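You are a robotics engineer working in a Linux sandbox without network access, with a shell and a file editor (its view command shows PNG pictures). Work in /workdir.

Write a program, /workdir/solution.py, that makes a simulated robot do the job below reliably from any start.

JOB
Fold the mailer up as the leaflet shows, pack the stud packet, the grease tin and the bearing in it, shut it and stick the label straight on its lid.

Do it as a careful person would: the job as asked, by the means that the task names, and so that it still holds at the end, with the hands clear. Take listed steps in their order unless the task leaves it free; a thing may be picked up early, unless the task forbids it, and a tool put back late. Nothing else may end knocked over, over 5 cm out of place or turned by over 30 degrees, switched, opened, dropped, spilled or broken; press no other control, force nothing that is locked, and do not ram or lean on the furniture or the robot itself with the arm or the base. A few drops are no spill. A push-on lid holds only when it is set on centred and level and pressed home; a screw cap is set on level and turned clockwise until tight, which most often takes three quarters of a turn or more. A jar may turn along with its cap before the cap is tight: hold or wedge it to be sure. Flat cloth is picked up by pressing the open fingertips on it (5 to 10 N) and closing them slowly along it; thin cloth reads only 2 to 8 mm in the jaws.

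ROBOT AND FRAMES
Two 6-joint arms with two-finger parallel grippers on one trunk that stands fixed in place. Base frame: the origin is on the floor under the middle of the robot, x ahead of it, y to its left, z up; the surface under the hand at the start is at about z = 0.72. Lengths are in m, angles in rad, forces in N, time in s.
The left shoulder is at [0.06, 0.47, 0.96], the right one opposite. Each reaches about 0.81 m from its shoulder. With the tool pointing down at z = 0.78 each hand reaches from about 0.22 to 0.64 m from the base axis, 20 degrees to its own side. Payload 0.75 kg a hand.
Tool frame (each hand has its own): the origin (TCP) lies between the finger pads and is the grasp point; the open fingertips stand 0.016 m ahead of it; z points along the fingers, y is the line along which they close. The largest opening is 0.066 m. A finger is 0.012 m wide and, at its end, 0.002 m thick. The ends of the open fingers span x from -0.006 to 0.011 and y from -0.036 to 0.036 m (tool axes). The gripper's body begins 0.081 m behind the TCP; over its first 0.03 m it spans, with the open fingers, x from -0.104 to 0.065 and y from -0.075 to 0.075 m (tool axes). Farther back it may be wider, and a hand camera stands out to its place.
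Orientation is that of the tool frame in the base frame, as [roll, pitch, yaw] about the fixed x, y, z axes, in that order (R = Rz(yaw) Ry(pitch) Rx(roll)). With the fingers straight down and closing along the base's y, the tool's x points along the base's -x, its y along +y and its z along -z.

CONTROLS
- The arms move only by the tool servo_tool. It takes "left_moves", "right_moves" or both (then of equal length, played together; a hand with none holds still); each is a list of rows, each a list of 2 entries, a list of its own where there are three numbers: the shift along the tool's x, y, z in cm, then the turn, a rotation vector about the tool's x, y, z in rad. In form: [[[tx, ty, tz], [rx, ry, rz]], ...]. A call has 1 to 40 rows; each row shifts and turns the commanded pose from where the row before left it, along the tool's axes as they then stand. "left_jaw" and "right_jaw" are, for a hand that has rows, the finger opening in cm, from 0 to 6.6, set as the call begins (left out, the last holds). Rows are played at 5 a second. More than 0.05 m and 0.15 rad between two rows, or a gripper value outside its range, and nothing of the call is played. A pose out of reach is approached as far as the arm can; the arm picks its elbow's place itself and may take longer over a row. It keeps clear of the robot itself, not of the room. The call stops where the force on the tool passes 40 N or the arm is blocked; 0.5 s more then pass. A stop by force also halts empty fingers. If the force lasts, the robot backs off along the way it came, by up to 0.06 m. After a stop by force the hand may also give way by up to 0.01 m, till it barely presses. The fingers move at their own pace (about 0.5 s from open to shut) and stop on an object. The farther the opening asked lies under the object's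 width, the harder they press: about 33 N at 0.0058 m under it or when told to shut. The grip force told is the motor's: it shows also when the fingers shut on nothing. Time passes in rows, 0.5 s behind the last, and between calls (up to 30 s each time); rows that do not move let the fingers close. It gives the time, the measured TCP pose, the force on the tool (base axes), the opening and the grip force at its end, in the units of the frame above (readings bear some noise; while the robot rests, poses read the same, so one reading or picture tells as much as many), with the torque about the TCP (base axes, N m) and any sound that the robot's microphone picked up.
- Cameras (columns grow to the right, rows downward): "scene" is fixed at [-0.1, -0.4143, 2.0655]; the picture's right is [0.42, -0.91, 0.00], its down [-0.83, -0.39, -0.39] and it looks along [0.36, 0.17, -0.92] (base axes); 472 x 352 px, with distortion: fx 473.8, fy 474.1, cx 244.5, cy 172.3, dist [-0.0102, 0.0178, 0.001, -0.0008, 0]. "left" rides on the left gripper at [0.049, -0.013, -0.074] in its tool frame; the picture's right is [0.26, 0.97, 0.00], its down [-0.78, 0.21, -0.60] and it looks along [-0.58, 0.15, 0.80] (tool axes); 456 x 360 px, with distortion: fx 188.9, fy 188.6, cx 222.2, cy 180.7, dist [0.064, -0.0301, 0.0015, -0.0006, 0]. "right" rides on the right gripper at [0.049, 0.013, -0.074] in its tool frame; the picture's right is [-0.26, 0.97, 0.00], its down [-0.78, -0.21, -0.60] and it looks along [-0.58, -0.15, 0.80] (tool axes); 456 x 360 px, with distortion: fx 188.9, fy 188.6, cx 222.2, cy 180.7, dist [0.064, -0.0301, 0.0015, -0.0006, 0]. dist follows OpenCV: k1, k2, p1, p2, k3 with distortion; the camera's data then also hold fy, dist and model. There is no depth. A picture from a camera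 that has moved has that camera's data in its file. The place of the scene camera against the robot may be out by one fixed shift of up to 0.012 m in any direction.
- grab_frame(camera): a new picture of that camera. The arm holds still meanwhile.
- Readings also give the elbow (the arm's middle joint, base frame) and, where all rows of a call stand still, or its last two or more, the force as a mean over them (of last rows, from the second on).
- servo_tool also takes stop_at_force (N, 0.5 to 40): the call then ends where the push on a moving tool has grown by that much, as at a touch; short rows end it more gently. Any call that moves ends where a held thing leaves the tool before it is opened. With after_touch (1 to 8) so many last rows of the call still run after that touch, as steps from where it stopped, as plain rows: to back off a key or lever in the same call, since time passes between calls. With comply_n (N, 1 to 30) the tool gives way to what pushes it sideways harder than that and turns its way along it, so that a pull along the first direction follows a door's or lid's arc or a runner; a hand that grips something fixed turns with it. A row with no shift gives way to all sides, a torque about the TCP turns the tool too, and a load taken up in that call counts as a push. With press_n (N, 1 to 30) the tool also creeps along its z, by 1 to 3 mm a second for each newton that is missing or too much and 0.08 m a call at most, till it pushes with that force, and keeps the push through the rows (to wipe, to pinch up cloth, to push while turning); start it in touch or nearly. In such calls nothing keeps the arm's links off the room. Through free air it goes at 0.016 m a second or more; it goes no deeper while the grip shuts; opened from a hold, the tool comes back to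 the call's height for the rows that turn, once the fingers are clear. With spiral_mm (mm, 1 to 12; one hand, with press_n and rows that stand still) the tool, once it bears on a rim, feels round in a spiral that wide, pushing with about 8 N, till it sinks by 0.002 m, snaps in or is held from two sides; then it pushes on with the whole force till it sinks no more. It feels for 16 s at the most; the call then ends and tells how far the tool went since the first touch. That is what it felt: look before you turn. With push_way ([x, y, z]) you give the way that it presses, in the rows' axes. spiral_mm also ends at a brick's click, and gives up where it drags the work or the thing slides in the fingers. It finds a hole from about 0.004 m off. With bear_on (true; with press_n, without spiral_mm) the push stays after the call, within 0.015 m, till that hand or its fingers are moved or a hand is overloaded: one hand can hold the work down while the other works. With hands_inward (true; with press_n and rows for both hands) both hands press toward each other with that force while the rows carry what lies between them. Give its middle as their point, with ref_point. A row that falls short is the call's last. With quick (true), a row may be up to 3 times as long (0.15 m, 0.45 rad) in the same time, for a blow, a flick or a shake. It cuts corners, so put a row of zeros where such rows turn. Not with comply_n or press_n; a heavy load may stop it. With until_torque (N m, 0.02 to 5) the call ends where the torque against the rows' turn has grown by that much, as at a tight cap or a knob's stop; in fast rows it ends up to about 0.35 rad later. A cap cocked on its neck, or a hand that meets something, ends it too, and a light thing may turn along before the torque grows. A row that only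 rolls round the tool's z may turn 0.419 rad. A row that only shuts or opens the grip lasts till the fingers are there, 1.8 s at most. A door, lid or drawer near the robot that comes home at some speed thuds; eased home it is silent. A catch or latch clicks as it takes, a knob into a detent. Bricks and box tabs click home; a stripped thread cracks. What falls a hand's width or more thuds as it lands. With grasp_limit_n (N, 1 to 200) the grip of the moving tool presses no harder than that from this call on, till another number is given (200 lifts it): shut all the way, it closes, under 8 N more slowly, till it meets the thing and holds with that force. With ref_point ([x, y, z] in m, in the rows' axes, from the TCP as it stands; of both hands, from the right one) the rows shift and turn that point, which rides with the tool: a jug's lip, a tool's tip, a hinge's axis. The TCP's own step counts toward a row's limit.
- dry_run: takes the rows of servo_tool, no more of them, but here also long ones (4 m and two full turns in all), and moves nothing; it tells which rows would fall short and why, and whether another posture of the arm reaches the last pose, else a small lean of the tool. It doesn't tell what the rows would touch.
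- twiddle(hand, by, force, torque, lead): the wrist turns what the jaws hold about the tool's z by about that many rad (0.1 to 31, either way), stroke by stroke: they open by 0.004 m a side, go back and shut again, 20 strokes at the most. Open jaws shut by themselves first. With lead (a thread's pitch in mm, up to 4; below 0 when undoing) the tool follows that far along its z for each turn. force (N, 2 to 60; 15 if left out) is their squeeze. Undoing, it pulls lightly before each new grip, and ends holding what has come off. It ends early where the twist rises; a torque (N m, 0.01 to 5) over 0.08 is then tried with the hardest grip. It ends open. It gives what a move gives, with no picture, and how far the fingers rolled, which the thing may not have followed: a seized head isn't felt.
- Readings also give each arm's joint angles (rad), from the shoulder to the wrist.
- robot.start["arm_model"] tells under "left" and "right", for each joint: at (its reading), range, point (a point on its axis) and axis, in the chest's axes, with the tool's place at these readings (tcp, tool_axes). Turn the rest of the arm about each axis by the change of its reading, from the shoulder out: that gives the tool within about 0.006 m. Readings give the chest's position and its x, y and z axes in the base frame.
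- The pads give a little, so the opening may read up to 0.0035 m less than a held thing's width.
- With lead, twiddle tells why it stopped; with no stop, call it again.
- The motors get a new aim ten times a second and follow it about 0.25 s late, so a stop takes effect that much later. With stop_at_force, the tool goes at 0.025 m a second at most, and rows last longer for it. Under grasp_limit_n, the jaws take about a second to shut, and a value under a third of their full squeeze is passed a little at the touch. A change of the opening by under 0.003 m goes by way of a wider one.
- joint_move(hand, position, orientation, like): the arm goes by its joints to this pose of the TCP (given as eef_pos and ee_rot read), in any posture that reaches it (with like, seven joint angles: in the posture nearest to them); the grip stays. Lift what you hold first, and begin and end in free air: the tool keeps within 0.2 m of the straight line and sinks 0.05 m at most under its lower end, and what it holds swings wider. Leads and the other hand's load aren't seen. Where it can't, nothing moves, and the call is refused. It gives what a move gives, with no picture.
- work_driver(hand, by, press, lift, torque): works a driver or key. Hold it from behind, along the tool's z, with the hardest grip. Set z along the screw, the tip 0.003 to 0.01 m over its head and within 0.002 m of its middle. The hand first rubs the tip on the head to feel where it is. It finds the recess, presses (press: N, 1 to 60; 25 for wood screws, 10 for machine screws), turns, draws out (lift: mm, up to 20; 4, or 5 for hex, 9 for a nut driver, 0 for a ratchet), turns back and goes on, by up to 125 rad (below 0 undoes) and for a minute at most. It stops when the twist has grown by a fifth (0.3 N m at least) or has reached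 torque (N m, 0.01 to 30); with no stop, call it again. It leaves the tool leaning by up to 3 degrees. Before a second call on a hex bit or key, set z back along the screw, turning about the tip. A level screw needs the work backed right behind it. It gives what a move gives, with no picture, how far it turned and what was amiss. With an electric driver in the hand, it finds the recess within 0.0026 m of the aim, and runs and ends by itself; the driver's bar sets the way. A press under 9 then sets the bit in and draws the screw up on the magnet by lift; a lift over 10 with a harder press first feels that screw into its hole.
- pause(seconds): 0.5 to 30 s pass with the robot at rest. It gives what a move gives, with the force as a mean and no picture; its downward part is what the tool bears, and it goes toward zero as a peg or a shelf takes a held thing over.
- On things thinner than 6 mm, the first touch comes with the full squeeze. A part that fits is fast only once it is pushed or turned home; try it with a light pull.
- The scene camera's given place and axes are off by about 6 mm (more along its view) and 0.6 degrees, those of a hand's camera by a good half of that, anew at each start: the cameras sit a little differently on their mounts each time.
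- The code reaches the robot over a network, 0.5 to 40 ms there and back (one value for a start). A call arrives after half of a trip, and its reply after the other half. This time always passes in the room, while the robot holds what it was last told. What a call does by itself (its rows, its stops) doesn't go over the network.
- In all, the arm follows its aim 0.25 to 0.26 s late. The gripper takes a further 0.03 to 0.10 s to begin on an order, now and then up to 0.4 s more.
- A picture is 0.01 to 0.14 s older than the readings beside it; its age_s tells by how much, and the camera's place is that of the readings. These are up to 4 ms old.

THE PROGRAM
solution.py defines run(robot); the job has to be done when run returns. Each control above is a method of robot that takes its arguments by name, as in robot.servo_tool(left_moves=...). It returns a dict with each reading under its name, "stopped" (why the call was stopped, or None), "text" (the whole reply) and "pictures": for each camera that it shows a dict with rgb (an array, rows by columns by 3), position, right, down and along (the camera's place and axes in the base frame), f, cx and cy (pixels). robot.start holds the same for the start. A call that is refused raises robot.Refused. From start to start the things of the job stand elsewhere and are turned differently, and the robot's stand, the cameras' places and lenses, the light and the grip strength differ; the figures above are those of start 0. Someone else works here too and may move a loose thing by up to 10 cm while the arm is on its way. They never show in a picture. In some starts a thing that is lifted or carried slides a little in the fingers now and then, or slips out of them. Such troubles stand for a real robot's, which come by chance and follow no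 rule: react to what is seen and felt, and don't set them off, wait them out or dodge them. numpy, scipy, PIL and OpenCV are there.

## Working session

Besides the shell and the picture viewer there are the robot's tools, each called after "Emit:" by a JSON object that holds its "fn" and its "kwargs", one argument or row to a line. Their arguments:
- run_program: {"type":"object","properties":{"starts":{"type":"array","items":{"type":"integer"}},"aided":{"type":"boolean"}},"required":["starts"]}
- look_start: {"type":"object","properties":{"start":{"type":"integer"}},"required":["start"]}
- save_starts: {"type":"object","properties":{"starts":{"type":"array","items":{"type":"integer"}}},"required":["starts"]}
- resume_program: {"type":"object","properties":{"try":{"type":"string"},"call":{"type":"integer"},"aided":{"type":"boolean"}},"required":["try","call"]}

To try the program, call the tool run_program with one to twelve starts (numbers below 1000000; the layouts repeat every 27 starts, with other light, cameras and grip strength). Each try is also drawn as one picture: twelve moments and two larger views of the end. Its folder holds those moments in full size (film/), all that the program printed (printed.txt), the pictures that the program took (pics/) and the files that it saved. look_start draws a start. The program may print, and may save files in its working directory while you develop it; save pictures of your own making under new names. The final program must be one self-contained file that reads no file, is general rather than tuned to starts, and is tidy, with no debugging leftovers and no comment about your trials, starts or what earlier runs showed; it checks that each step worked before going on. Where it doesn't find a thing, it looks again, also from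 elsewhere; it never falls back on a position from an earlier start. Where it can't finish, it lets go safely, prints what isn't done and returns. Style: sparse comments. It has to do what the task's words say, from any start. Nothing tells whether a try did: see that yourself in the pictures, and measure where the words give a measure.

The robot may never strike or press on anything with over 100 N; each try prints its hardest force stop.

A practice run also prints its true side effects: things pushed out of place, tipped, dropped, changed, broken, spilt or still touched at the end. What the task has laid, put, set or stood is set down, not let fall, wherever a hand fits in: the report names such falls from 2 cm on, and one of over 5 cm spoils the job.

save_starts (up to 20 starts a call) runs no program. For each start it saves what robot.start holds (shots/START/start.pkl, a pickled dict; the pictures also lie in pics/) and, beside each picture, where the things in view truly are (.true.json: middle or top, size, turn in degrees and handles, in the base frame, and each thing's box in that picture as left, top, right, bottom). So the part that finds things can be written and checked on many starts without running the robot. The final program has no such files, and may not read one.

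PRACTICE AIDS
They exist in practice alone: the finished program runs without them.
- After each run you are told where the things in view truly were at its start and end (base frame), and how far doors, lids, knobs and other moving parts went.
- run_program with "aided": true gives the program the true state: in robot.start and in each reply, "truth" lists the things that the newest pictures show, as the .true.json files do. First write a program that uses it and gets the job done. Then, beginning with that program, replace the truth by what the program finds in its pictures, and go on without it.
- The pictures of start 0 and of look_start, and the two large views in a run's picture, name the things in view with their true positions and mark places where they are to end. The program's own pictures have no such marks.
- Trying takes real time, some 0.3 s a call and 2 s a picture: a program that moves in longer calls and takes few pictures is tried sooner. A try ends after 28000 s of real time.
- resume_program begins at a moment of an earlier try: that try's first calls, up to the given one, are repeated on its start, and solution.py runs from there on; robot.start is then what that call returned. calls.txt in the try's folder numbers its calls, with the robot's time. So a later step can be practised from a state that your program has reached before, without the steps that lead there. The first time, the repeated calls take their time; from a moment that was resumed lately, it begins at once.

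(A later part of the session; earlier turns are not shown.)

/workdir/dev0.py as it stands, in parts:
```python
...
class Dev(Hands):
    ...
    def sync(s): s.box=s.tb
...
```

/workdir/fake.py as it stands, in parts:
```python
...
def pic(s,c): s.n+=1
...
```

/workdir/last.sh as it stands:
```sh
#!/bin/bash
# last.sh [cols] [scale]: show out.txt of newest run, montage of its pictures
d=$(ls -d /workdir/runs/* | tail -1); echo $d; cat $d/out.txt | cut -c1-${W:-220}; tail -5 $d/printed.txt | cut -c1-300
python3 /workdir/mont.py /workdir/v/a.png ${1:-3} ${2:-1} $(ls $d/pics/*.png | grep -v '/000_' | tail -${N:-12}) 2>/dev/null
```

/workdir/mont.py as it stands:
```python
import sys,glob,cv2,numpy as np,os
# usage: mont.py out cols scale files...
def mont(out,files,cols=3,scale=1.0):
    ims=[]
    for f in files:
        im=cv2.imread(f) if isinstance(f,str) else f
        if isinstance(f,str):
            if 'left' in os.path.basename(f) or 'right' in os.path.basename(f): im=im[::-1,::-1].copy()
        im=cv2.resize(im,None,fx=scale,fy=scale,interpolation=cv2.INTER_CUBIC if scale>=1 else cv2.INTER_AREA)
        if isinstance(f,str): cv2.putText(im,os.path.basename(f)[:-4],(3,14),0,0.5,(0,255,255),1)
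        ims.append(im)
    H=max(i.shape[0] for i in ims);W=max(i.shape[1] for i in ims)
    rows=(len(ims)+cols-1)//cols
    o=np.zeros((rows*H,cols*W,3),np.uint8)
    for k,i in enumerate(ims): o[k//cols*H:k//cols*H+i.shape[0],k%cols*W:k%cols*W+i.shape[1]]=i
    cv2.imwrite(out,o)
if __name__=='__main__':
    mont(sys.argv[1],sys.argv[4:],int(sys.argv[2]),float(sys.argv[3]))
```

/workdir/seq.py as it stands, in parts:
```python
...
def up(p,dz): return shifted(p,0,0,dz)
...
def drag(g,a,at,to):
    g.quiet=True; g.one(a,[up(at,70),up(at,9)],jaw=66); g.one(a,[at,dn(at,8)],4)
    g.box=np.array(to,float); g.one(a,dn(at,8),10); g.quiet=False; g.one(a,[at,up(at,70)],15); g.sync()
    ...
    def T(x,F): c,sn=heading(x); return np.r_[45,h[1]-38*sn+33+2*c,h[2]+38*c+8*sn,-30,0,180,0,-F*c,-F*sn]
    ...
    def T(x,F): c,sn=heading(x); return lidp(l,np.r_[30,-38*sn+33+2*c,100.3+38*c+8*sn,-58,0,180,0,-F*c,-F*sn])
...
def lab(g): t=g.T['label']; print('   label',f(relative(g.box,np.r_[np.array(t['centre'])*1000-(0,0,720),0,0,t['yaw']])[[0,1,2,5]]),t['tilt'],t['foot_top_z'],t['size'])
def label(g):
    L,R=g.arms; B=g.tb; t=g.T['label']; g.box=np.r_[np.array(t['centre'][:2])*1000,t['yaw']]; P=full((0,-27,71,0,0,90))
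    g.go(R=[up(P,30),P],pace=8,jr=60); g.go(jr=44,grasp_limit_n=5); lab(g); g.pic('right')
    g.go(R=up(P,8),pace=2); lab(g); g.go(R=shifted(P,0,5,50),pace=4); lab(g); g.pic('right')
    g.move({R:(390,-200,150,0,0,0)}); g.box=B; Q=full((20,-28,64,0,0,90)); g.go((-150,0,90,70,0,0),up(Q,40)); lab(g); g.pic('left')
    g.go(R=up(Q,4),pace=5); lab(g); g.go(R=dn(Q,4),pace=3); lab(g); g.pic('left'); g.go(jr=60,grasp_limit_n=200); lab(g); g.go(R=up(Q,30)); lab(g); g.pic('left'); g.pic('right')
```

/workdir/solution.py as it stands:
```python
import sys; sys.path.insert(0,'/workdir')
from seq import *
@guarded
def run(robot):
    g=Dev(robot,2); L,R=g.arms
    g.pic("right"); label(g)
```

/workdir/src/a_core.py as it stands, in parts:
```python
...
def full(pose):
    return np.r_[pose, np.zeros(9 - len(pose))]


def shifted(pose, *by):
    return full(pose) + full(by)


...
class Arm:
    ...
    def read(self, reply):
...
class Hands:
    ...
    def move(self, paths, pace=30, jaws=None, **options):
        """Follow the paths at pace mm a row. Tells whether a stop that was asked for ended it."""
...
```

View /workdir/v/a.png

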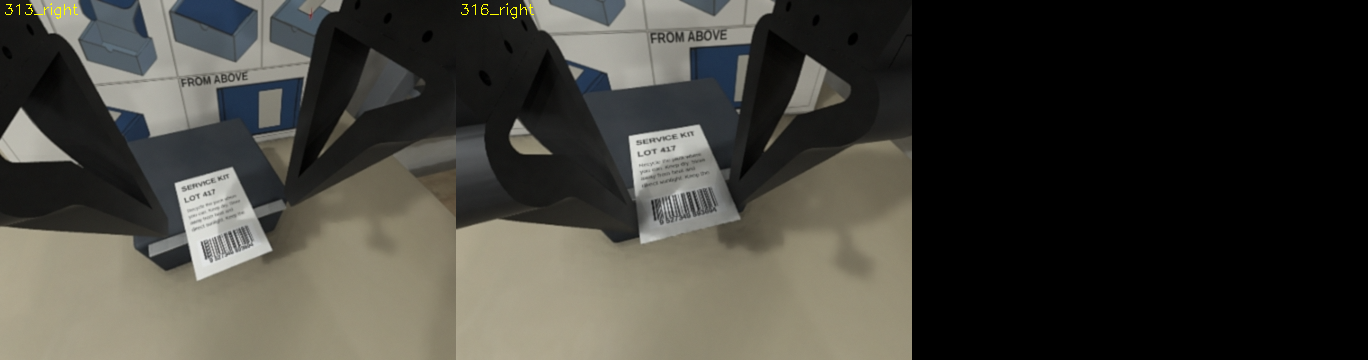

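```bash
cd /workdir && python3 -c "
import cv2
cv2.imwrite('v/b.png',cv2.imread('runs/054_start2/film.png')[600:,640:])"
```

```text
(no output)
```

View /workdir/v/b.png

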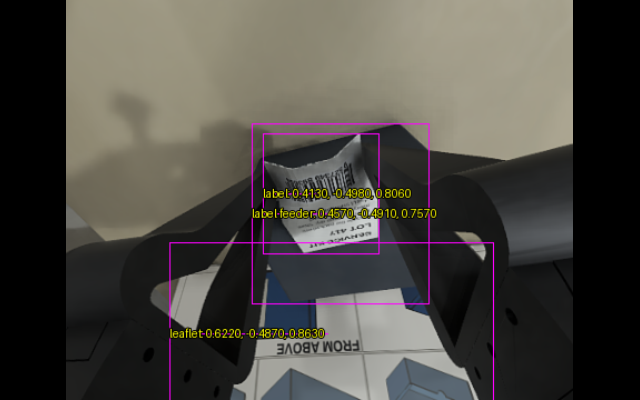

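```bash
cd /workdir && python3 - <<'E'
s=open('seq.py').read(); s=s[:s.index('def label(g)')]+'''def label(g):
    L,R=g.arms; g.sync(); drag(g,L,(0,0,63,0,0,90),(380,0,-90)); g.go([(-150,0,150,20,0,0),(-150,0,90,70,0,0)]); g.pic('left'); B=g.tb; t=g.T['label']; g.box=np.r_[np.array(t['centre'][:2])*1000,t['yaw']]; P=full((0,-29,71,0,0,90)); g.quiet=False
    def go(**k):
        try: g.go(**k)
        except Failed as e:
            if 'left the tool' not in str(e): raise
            g.go(**k)
        lab(g)
    g.go(R=[up(P,30),P,up(P,1)],pace=8,jr=58); go(jr=44,grasp_limit_n=2)
    go(R=up(P,4),pace=1); g.pic('right'); go(R=up(P,9),pace=1,jr=44,grasp_limit_n=8);  go(R=up(P,16),pace=2); g.pic('right'); go(R=shifted(P,0,5,50),pace=4); g.pic('right')
    g.move({R:(390,-200,150,0,0,0)}); g.box=B; Q=full((20,-29,64,0,0,90)); go(R=up(Q,40)); g.pic('left')
    go(R=up(Q,8),pace=5); go(R=up(Q,2),pace=3); g.pic('left'); go(jr=60,grasp_limit_n=200); go(R=up(Q,30)); g.pic('right')
'''
open('seq.py','w').write(s)
E
python3 fake.py 2 253 | tail -2
```

```text
EXC Failed("the right hand can't reach [365.  56. 104.   0.   0.  -3.   0.   0.   0.]") [('run', 66), ('run', 6), ('label', 229), ('go', 222), ('go', 40), ('move', 234), ('plan', 226)]
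dry ok
```

Emit:
{"fn": "resume_program", "kwargs": {
  "try": "053_start2",
  "call": 253,
  "aided": true
}}

```text
start 2: the program ran to its end; ended at 610 s after 25 calls; force stops 0; side effects: none; picture: runs/055_start2/film.png
truly, at the start (base frame, m): mailer middle [0.304, -0.015, 0.721], turned -96.0 degrees; stud packet middle [0.252, 0.296, 0.728], turned -146.0 degrees; mailer inside top [0.308, -0.015, 0.723], turned -96.0 degrees; grease tin middle [0.475, 0.259, 0.728], turned -122.0 degrees; bearing middle [0.42, 0.137, 0.728], turned 145.0 degrees; label middle [0.411, -0.496, 0.795], turned -84.0 degrees; mailer right back ear middle [0.373, -0.131, 0.721], turned to 0.0 degrees (shut 90.0, open 0.0); mailer right lid wing middle [0.455, -0.131, 0.721], turned to 0.0 degrees (shut 90.0, open 0.0); mailer right wall top middle [0.288, -0.167, 0.721], turned to -0.0 degrees (shut 90.0, open 0.0); mailer right inner wall middle [0.284, -0.2, 0.721], turned to -0.0 degrees (shut 90.0, open 0.0); mailer right outer wall middle [0.291, -0.133, 0.721], turned to -0.0 degrees (shut 90.0, open 0.0); mailer back wall middle [0.386, -0.024, 0.721], turned to -0.0 degrees (shut 90.0, open 0.0); mailer left inner wall middle [0.324, 0.17, 0.721], turned to -0.0 degrees (shut 90.0, open 0.0); mailer lid middle [0.466, -0.032, 0.721], turned to -0.0 degrees (shut 90.0, open 0.0); mailer left wall top middle [0.321, 0.137, 0.721], turned to -0.0 degrees (shut 90.0, open 0.0); mailer right front ear middle [0.213, -0.113, 0.721], turned to -0.0 degrees (shut 90.0, open 0.0)
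truly, at the end (base frame, m): mailer middle [0.388, 0.005, 0.721], turned -90.0 degrees; label middle [0.411, -0.496, 0.795], turned -84.0 degrees; mailer lid middle [0.388, 0.005, 0.78], turned to 91.4 degrees (shut 90.0, open 0.0); mailer right wall top middle [0.387, -0.08, 0.783], turned to 86.9 degrees (shut 90.0, open 0.0); mailer tuck flap middle [0.339, 0.006, 0.751], turned to 88.1 degrees (shut 90.0, open 0.0); mailer front wall middle [0.334, 0.006, 0.752], turned to 85.3 degrees (shut 90.0, open 0.0); mailer left wall top middle [0.388, 0.091, 0.783], turned to 85.7 degrees (shut 90.0, open 0.0); mailer right front ear middle [0.356, -0.08, 0.752], turned to 89.4 degrees (shut 90.0, open 0.0); mailer left outer wall middle [0.388, 0.094, 0.752], turned to 89.6 degrees (shut 90.0, open 0.0); mailer right inner wall middle [0.387, -0.076, 0.753], turned to 92.4 degrees (shut 90.0, open 0.0); mailer left inner wall middle [0.388, 0.087, 0.753], turned to 93.6 degrees (shut 90.0, open 0.0); mailer right outer wall middle [0.387, -0.083, 0.752], turned to 89.5 degrees (shut 90.0, open 0.0); mailer left front ear middle [0.356, 0.091, 0.752], turned to 89.4 degrees (shut 90.0, open 0.0); mailer back wall middle [0.438, 0.005, 0.752], turned to 91.3 degrees (shut 90.0, open 0.0); spacer bush middle [0.358, 0.5, 0.731], turned -90.0 degrees; punch plate middle [0.258, 0.51, 0.746], turned -90.0 degrees
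truly, parts that move: mailer right back ear turns from 90 (shut) to 0 (open) degrees: 0 at the start, 0 to 0 on the way, 0 at the end; mailer right lid wing turns from 90 (shut) to 0 (open) degrees: 0 at the start, 0 to 0 on the way, 0 at the end; mailer right wall top turns from 90 (shut) to 0 (open) degrees: -0 at the start, -0 to 86.9 on the way, 86.9 at the end; mailer right inner wall turns from 90 (shut) to 0 (open) degrees: -0 at the start, -0 to 92.4 on the way, 92.4 at the end; mailer right outer wall turns from 90 (shut) to 0 (open) degrees: -0 at the start, -0 to 89.5 on the way, 89.5 at the end; mailer back wall turns from 90 (shut) to 0 (open) degrees: -0 at the start, -0 to 91.3 on the way, 91.3 at the end; mailer left inner wall turns from 90 (shut) to 0 (open) degrees: -0 at the start, -0 to 93.6 on the way, 93.6 at the end; mailer lid turns from 90 (shut) to 0 (open) degrees: -0 at the start, -0 to 91.4 on the way, 91.4 at the end
```

```bash
cd /workdir && N=6 ./last.sh 3 1
```

```text
/workdir/runs/055_start2
resumed at 253 (0.2 0.1 -0.1 0.0 -0.1 -0.1 0.0)
  pic 254 right M(0 2 0) bw=91 fw=85 lfe=89 liw=94 llw=89 low=90 lwt=86 l=91 rfe=89 riw=92 rwt=87 tf=88
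#258 L(0 0 133) e(2 -1 -3) F(1 1 -3) M(-5 8 0) row=90  
#259 L(-150 0 90) e(2 0 -2) F(0 -2 1)   
  pic 260 left 
#261 R(0 -29 72) e(2 2 0) F(0 1 -2) o58 M(-501 29 -6)  
#262 R(0 -29 72) e(2 3 0) F(1 2 -2) o42 M(-501 29 -6)  
   label (0 1 73 0) 0 [0.789, 0.796] [0.05, 0.075, 0.0]
#263 R(0 -29 75) e(2 3 -1) F(0 0 -3) o44 M(-501 29 -6)  
   label (0 0 75 0) 0 [0.795, 0.796] [0.05, 0.075, 0.0]
  pic 264 right M(-501 29 -6)
#265 R(0 -29 80) e(2 3 -1) F(1 0 -3) o44 M(-501 29 -6)  
   label (0 0 75 0) 0 [0.795, 0.796] [0.05, 0.075, 0.0]
#266 R(0 -29 87) e(2 2 -1) F(0 -1 -2) o44 M(-501 29 -6)  
   label (0 0 75 0) 0 [0.795, 0.796] [0.05, 0.075, 0.0]
  pic 267 right M(-501 29 -6)
#268 R(0 -24 121) e(1 3 -1) F(0 -1 -3) o44 M(-501 29 -6)  
   label (0 0 75 0) 0 [0.795, 0.796] [0.05, 0.075, 0.0]
  pic 269 right M(-501 29 -6)
#270 R(-297 10 150) e(0 0 -2) F(2 -3 0) o44 M(-501 29 -6)  
#271 R(20 -29 104) e(1 -1 -1) F(6 -3 1) o44   
   label (501 23 75 6) 0 [0.795, 0.796] [0.05, 0.075, 0.0]
  pic 272 left 
#273 R(20 -29 72) e(-1 1 0) F(0 1 2) o44   
   label (501 23 75 6) 0 [0.795, 0.796] [0.05, 0.075, 0.0]
#274 R(20 -29 66) e(-1 1 1) F(0 1 2) o44   
   label (501 23 75 6) 0 [0.795, 0.796] [0.05, 0.075, 0.0]
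  pic 275 left 
#276 R(20 -29 66) e(1 -1 -3) F(4 -3 1) o60   
   label (501 23 75 6) 0 [0.795, 0.796] [0.05, 0.075, 0.0]
#277 R(20 -29 94) e(0 -1 -3) F(0 -1 -2) o60   
   label (501 23 75 6) 0 [0.795, 0.796] [0.05, 0.075, 0.0]
  pic 278 right 
```

View /workdir/v/a.png

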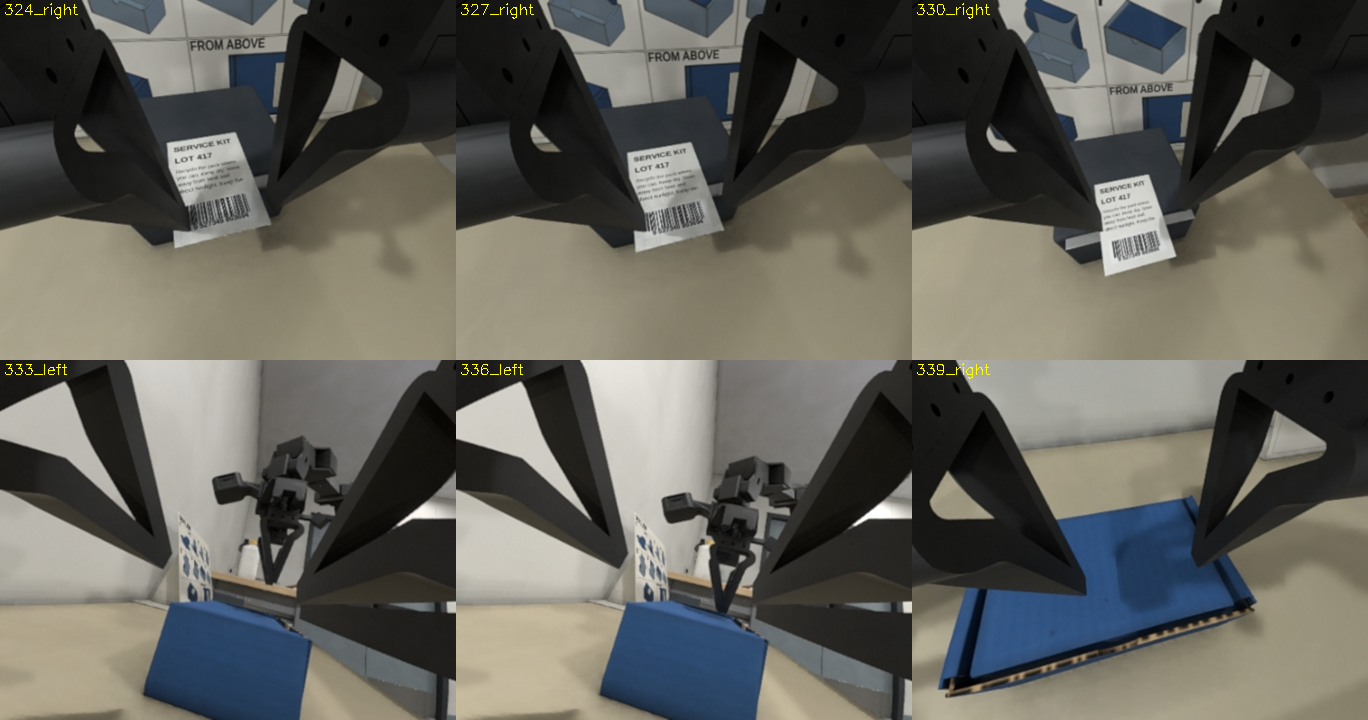

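```bash
cd /workdir && ls && cat src/a_core.py
```

```text
__pycache__
blank0.py
cal007.pkl
calx.pkl
dev0.py
exp_a.py
fake.py
fiterr.py
fiterr2.py
fitff.py
fitk.py
kin0.py
last.sh
lay.py
lib0.py
mk.sh
mkcal.py
mont.py
pics
runs
seq.py
shots
solution.py
src
start0
states
v
vis0.py
"""Fold the mailer, pack it, shut it and label it.

Lengths are in mm and z counts from the table top. A hand's pose is
(x, y, z, lean_x, lean_y, spin): where its fingertips are, how far the fingers
lean from straight down toward x and y, and their turn about the vertical, in degrees.
"""
import cv2
import numpy as np
from scipy.ndimage import gaussian_filter1d, map_coordinates
from scipy.optimize import least_squares

TABLE = 720.0
TIP = np.array([2.5, 0.0, 16.0])
JOINTS = [0, 1, 3, 4, 5, 6]
FRICTION = np.array([5.0, 11.0, 7.5, 3.5, 3.0, 5.0]) / 1000
STIFFNESS = np.array([100, 250, 240, 50, 150, 40]) * 1000.0
DOWN = np.diag([-1.0, 1.0, -1.0])
# Spread of an arm's errors: joint zeros, base shift and tilt, link lengths, camera shift and turn.
SPREAD = np.r_[[0.015] * 3, [0.05] * 3, [5.0] * 3, [0.006] * 2, [3.0] * 2, [4.0] * 3, [0.006] * 3]


class Failed(Exception):
    pass


def turn(vector):
    return cv2.Rodrigues(np.asarray(vector, float))[0]


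def turn_of(rotation):
    skew = np.array([rotation[2, 1] - rotation[1, 2], rotation[0, 2] - rotation[2, 0], rotation[1, 0] - rotation[0, 1]])
    if np.trace(rotation) > 2.9999:
        return skew / 2
    return cv2.Rodrigues(np.ascontiguousarray(rotation))[0].ravel()


def frame(position=(0, 0, 0), rotation=np.eye(3)):
    result = np.eye(4)
    result[:3, :3], result[:3, 3] = rotation, position
    return result


def flat(x, y, yaw):
    return frame((x, y, 0), turn((0, 0, np.radians(yaw))))


def nudge(six):
    return frame(six[:3], turn(six[3:]))


def inverse(a):
    return frame(-a[:3, 3] @ a[:3, :3], a[:3, :3].T)


def carry(a, points):
    return np.asarray(points, float) @ a[:3, :3].T + a[:3, 3]


def heading(degrees):
    return np.array([np.cos(np.radians(degrees)), np.sin(np.radians(degrees))])


def bearing(vector):
    return np.degrees(np.arctan2(vector[1], vector[0]))


def wrap(degrees, period=360):
    return (degrees + period / 2) % period - period / 2


def pose_frame(pose):
    lean_x, lean_y, spin = np.radians(pose[3:6])
    return frame(pose[:3], turn((lean_y, -lean_x, 0)) @ turn((0, 0, spin)) @ DOWN)


def full(pose):
    return np.r_[pose, np.zeros(9 - len(pose))]


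def shifted(pose, *by):
    return full(pose) + full(by)


def pushing(pose, *force):
    return np.r_[pose[:6], force]


def frame_pose(a, near):
    """The pose of a fingertip frame, with the spin that lies nearest to near."""
    lean = a[:2, 2] * np.arccos(np.clip(-a[2, 2], -1, 1)) / max(np.hypot(*a[:2, 2]), 1e-9)
    spin = bearing(-turn((-lean[1], lean[0], 0)) @ a[:3, 0])
    return np.r_[a[:3, 3], np.degrees(lean), near + wrap(spin - near), 0, 0, 0]


def swing(point, axis, degrees):
    rotation = turn(np.asarray(axis) * np.radians(degrees))
    return frame(point - rotation @ point, rotation)


def swung(pose, point, axis, degrees):
    return frame_pose(swing(point, axis, degrees) @ pose_frame(pose), pose[5])


def placed(place, pose):
    """A pose given in the axes of a thing at place = (x, y, yaw), in the table's axes."""
    a, pose = flat(*place), full(pose)
    return np.r_[carry(a, pose[:3]), a[:2, :2] @ pose[3:5], pose[5] + place[2], a[:3, :3] @ pose[6:]]


def relative(place, pose):
    return placed((*inverse(flat(*place))[:2, 3], -place[2]), pose)


class Arm:
    """One arm's kinematics, its calibrated errors and what it was last told."""

    def __init__(self, name, start):
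        model = start["arm_model"][name]
        chest = np.array(start["chest position"]) * 1000 - (0, 0, TABLE)
        self.name = name
        self.side = -1 if name == "left" else 1
        self.zero = np.array(model["at"])[JOINTS]
        self.limits = np.array(model["range"])[JOINTS]
        self.points = np.array(model["point"])[JOINTS] * 1000 + chest
        axes = np.array(model["axis"])[JOINTS]
        self.axes = axes / np.linalg.norm(axes, axis=1)[:, None]
        u, _, v = np.linalg.svd(np.array(model["tool_axes"]).T)
        self.home = frame(np.array(model["tcp"]) * 1000 + chest, u @ v)
        self.errors = np.zeros(len(SPREAD))
        self.read(start)
        self.restart()

    def chain(self, q):
        a, points, axes = np.eye(4), [], []
        for point, axis, angle in zip(self.points, self.axes, q - self.zero):
            points.append(carry(a, point))
            axes.append(a[:3, :3] @ axis)
            rotation = turn(axis * angle)
            a = a @ frame(point - rotation @ point, rotation)
        return a @ self.home, np.array(points), np.array(axes)

    def tool(self, q, errors=None):
        """Where the tool truly is at these joint readings."""
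        e = self.errors if errors is None else errors
        a, p, _ = self.chain(q + e[:6])
        a[:3, 3] += (e[11] * (p[2] - p[1]) + e[12] * (p[4] - p[2])) / 300 - p[1]
        return frame(p[1] + e[6:9], turn((e[9], e[10], 0))) @ a

    def solve(self, goal, q, errors=None):
        q = q.copy()
        for _ in range(40):
            a = self.tool(q, errors)
            miss = np.r_[goal[:3, 3] - a[:3, 3], 300 * turn_of(goal[:3, :3] @ a[:3, :3].T)]
            if np.abs(miss).max() < 0.03:
                break
            _, points, axes = self.chain(q)
            jacobian = np.hstack([np.cross(axes, a[:3, 3] - points), 300 * axes])
            step = np.linalg.solve(jacobian @ jacobian.T + 20 * np.eye(6), jacobian @ miss)
            q = np.clip(q + step / max(1, np.abs(step).max() / 0.3), *self.limits.T)
        return q, np.abs(miss).max()

    def joints_for(self, pose, q):
        return self.solve(pose_frame(pose) @ frame(-TIP), q)

    def sag(self, q, push):
        """How far the joints yield to the arm's weight and to the hand's push."""
        a, p, axes = self.chain(q)
        wrist = np.cross(axes, p[4] - p)[:, 2]
        tool = np.cross(axes, a[:3, 3] - p)
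        return (wrist * (0, 25, 34, 0, 0, 0) + tool[:, 2] * (0, 16, 6, 20, 0, 0)) * 1e-6 + tool @ push / STIFFNESS

    def read(self, reply):
        roll, pitch, yaw = reply[self.name + "_ee_rot"]
        rotation = turn((0, 0, yaw)) @ turn((0, pitch, 0)) @ turn((roll, 0, 0))
        self.reading = frame(np.array(reply[self.name + "_eef_pos"]) * 1000 - (0, 0, TABLE), rotation)
        angles = np.array(reply[self.name + "_joint angles"])[JOINTS]
        self.q = self.solve(self.reading, angles, 0 * SPREAD)[0]
        self.force = np.array(reply[self.name + "_ft_force"])
        self.opening = reply[self.name + "_opening"] * 1000

    def restart(self):
        """Take the measured pose as the commanded one."""
        self.command = self.reading
        self.aim_q = self.q
        self.way = np.zeros(6)
        self.trim = np.zeros(6)
        self.aim = self.pose()

    def pose(self):
        return frame_pose(self.tool(self.q) @ frame(TIP), np.degrees(self.side * (self.q[0] - self.q[5])))

    def step_to(self, pose, q):
        """The step of the command that brings the soft joints to q, leading them by their sag and friction."""
        self.trim *= np.exp(-np.abs(q - self.aim_q) / 0.2)
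        self.way = np.clip(self.way + (q - self.aim_q) / 0.001, -1, 1)
        self.aim, self.aim_q = pose, q
        before = self.command
        self.command = self.chain(q + self.sag(q, pose[6:]) + FRICTION * self.way + self.trim)[0]
        return inverse(before) @ self.command


class Hands:
    """Moves both arms along paths of poses."""

    def __init__(self, robot):
        self.robot = robot
        self.left, self.right = self.arms = [Arm(name, robot.start) for name in ("left", "right")]
        self.reply = robot.start

    def call(self, control, **arguments):
        self.reply = getattr(self.robot, control)(**arguments)
        for arm in self.arms:
            arm.read(self.reply)
        return self.reply

    def plan(self, paths, pace):
        """Poses and joints row by row, in step for all the arms given."""
        plans = {arm: [(arm.aim, arm.aim_q)] for arm in paths}
        for leg in range(max(map(len, paths.values()))):
            ends = {arm: (plans[arm][-1][0], path[min(leg, len(path) - 1)]) for arm, path in paths.items()}
            count = max(max(np.linalg.norm((b - a)[:3]) / pace, np.linalg.norm((b - a)[3:6]) / 6.5, 1) for a, b in ends.values())
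            for arm, (a, b) in ends.items():
                for pose in np.linspace(a, b, int(np.ceil(count)) + 1)[1:]:
                    q, miss = arm.joints_for(pose, plans[arm][-1][1])
                    if miss > 2:
                        raise Failed(f"the {arm.name} hand can't reach {np.round(pose)}")
                    plans[arm].append((pose, q))
        return {arm: rows[1:] for arm, rows in plans.items()}

    def move(self, paths, pace=30, jaws=None, **options):
        """Follow the paths at pace mm a row. Tells whether a stop that was asked for ended it."""
        jaws = jaws or {}
        paths = {arm: [full(p) for p in ([path] if np.isscalar(path[0]) else path)] for arm, path in {**{a: a.aim for a in jaws}, **paths}.items()}
        plans = self.plan(paths, pace)
        options.update({arm.name + "_jaw": opening / 10 for arm, opening in jaws.items()})
        rows = {arm: [] for arm in plans}
        for targets in zip(*plans.values()):
            steps = [arm.step_to(*target) for arm, target in zip(plans, targets)]
            steps = [(step[:3, 3] / 10, turn_of(step[:3, :3])) for step in steps]
            parts = 1 + int(max(max(np.linalg.norm(t) / 4.9, np.linalg.norm(r) / 0.148) for t, r in steps))
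            for arm, (t, r) in zip(plans, steps):
                rows[arm] += [[(t @ turn(r * k / parts) / parts).tolist(), (r / parts).tolist()] for k in range(parts)]
        for first in range(0, max(map(len, rows.values())), 40):
            reply = self.call("servo_tool", **options, **{arm.name + "_moves": rows[arm][first:first + 40] for arm in rows})
            if reply["stopped"] or "short" in reply["text"]:
                for arm in plans:
                    arm.restart()
                if reply["stopped"] and "stop_at_force" in options:
                    return True
                raise Failed(reply["stopped"] or "a hand fell short of its aim")
        return False

    def settle(self, arm, within=0.8, tries=3):
        """Trim the command until the fingertips are at their aim."""
        for _ in range(tries):
            if np.linalg.norm((arm.pose() - arm.aim)[:3]) < within:
                break
            miss = arm.aim_q - arm.q
            wrong = np.abs(miss) > (0.001, 0.001, 0.0015, 0.003, 0.003, 0.01)
            arm.trim += miss * (wrong & (miss * arm.way > 0))
            arm.way = np.where(wrong, np.sign(miss), arm.way)
            self.move({arm: arm.aim})

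    def anchor(self, arm, pose):
        """Go to a pose by an absolute order, so that the commanded pose is known."""
        q = self.plan({arm: [full(pose)]}, 60)[arm][-1][1]
        goal = arm.chain(q)[0]
        angles = [np.arctan2(goal[2, 1], goal[2, 2]), -np.arcsin(goal[2, 0]), np.arctan2(goal[1, 0], goal[0, 0])]
        self.call("joint_move", hand=arm.name, position=((goal[:3, 3] + (0, 0, TABLE)) / 1000).tolist(),
                  orientation=[float(a) for a in angles], like=np.insert(q, 2, 0).tolist())
        arm.restart()
        if not self.reply["stopped"]:
            arm.command, arm.aim, arm.aim_q = goal, full(pose), q
```

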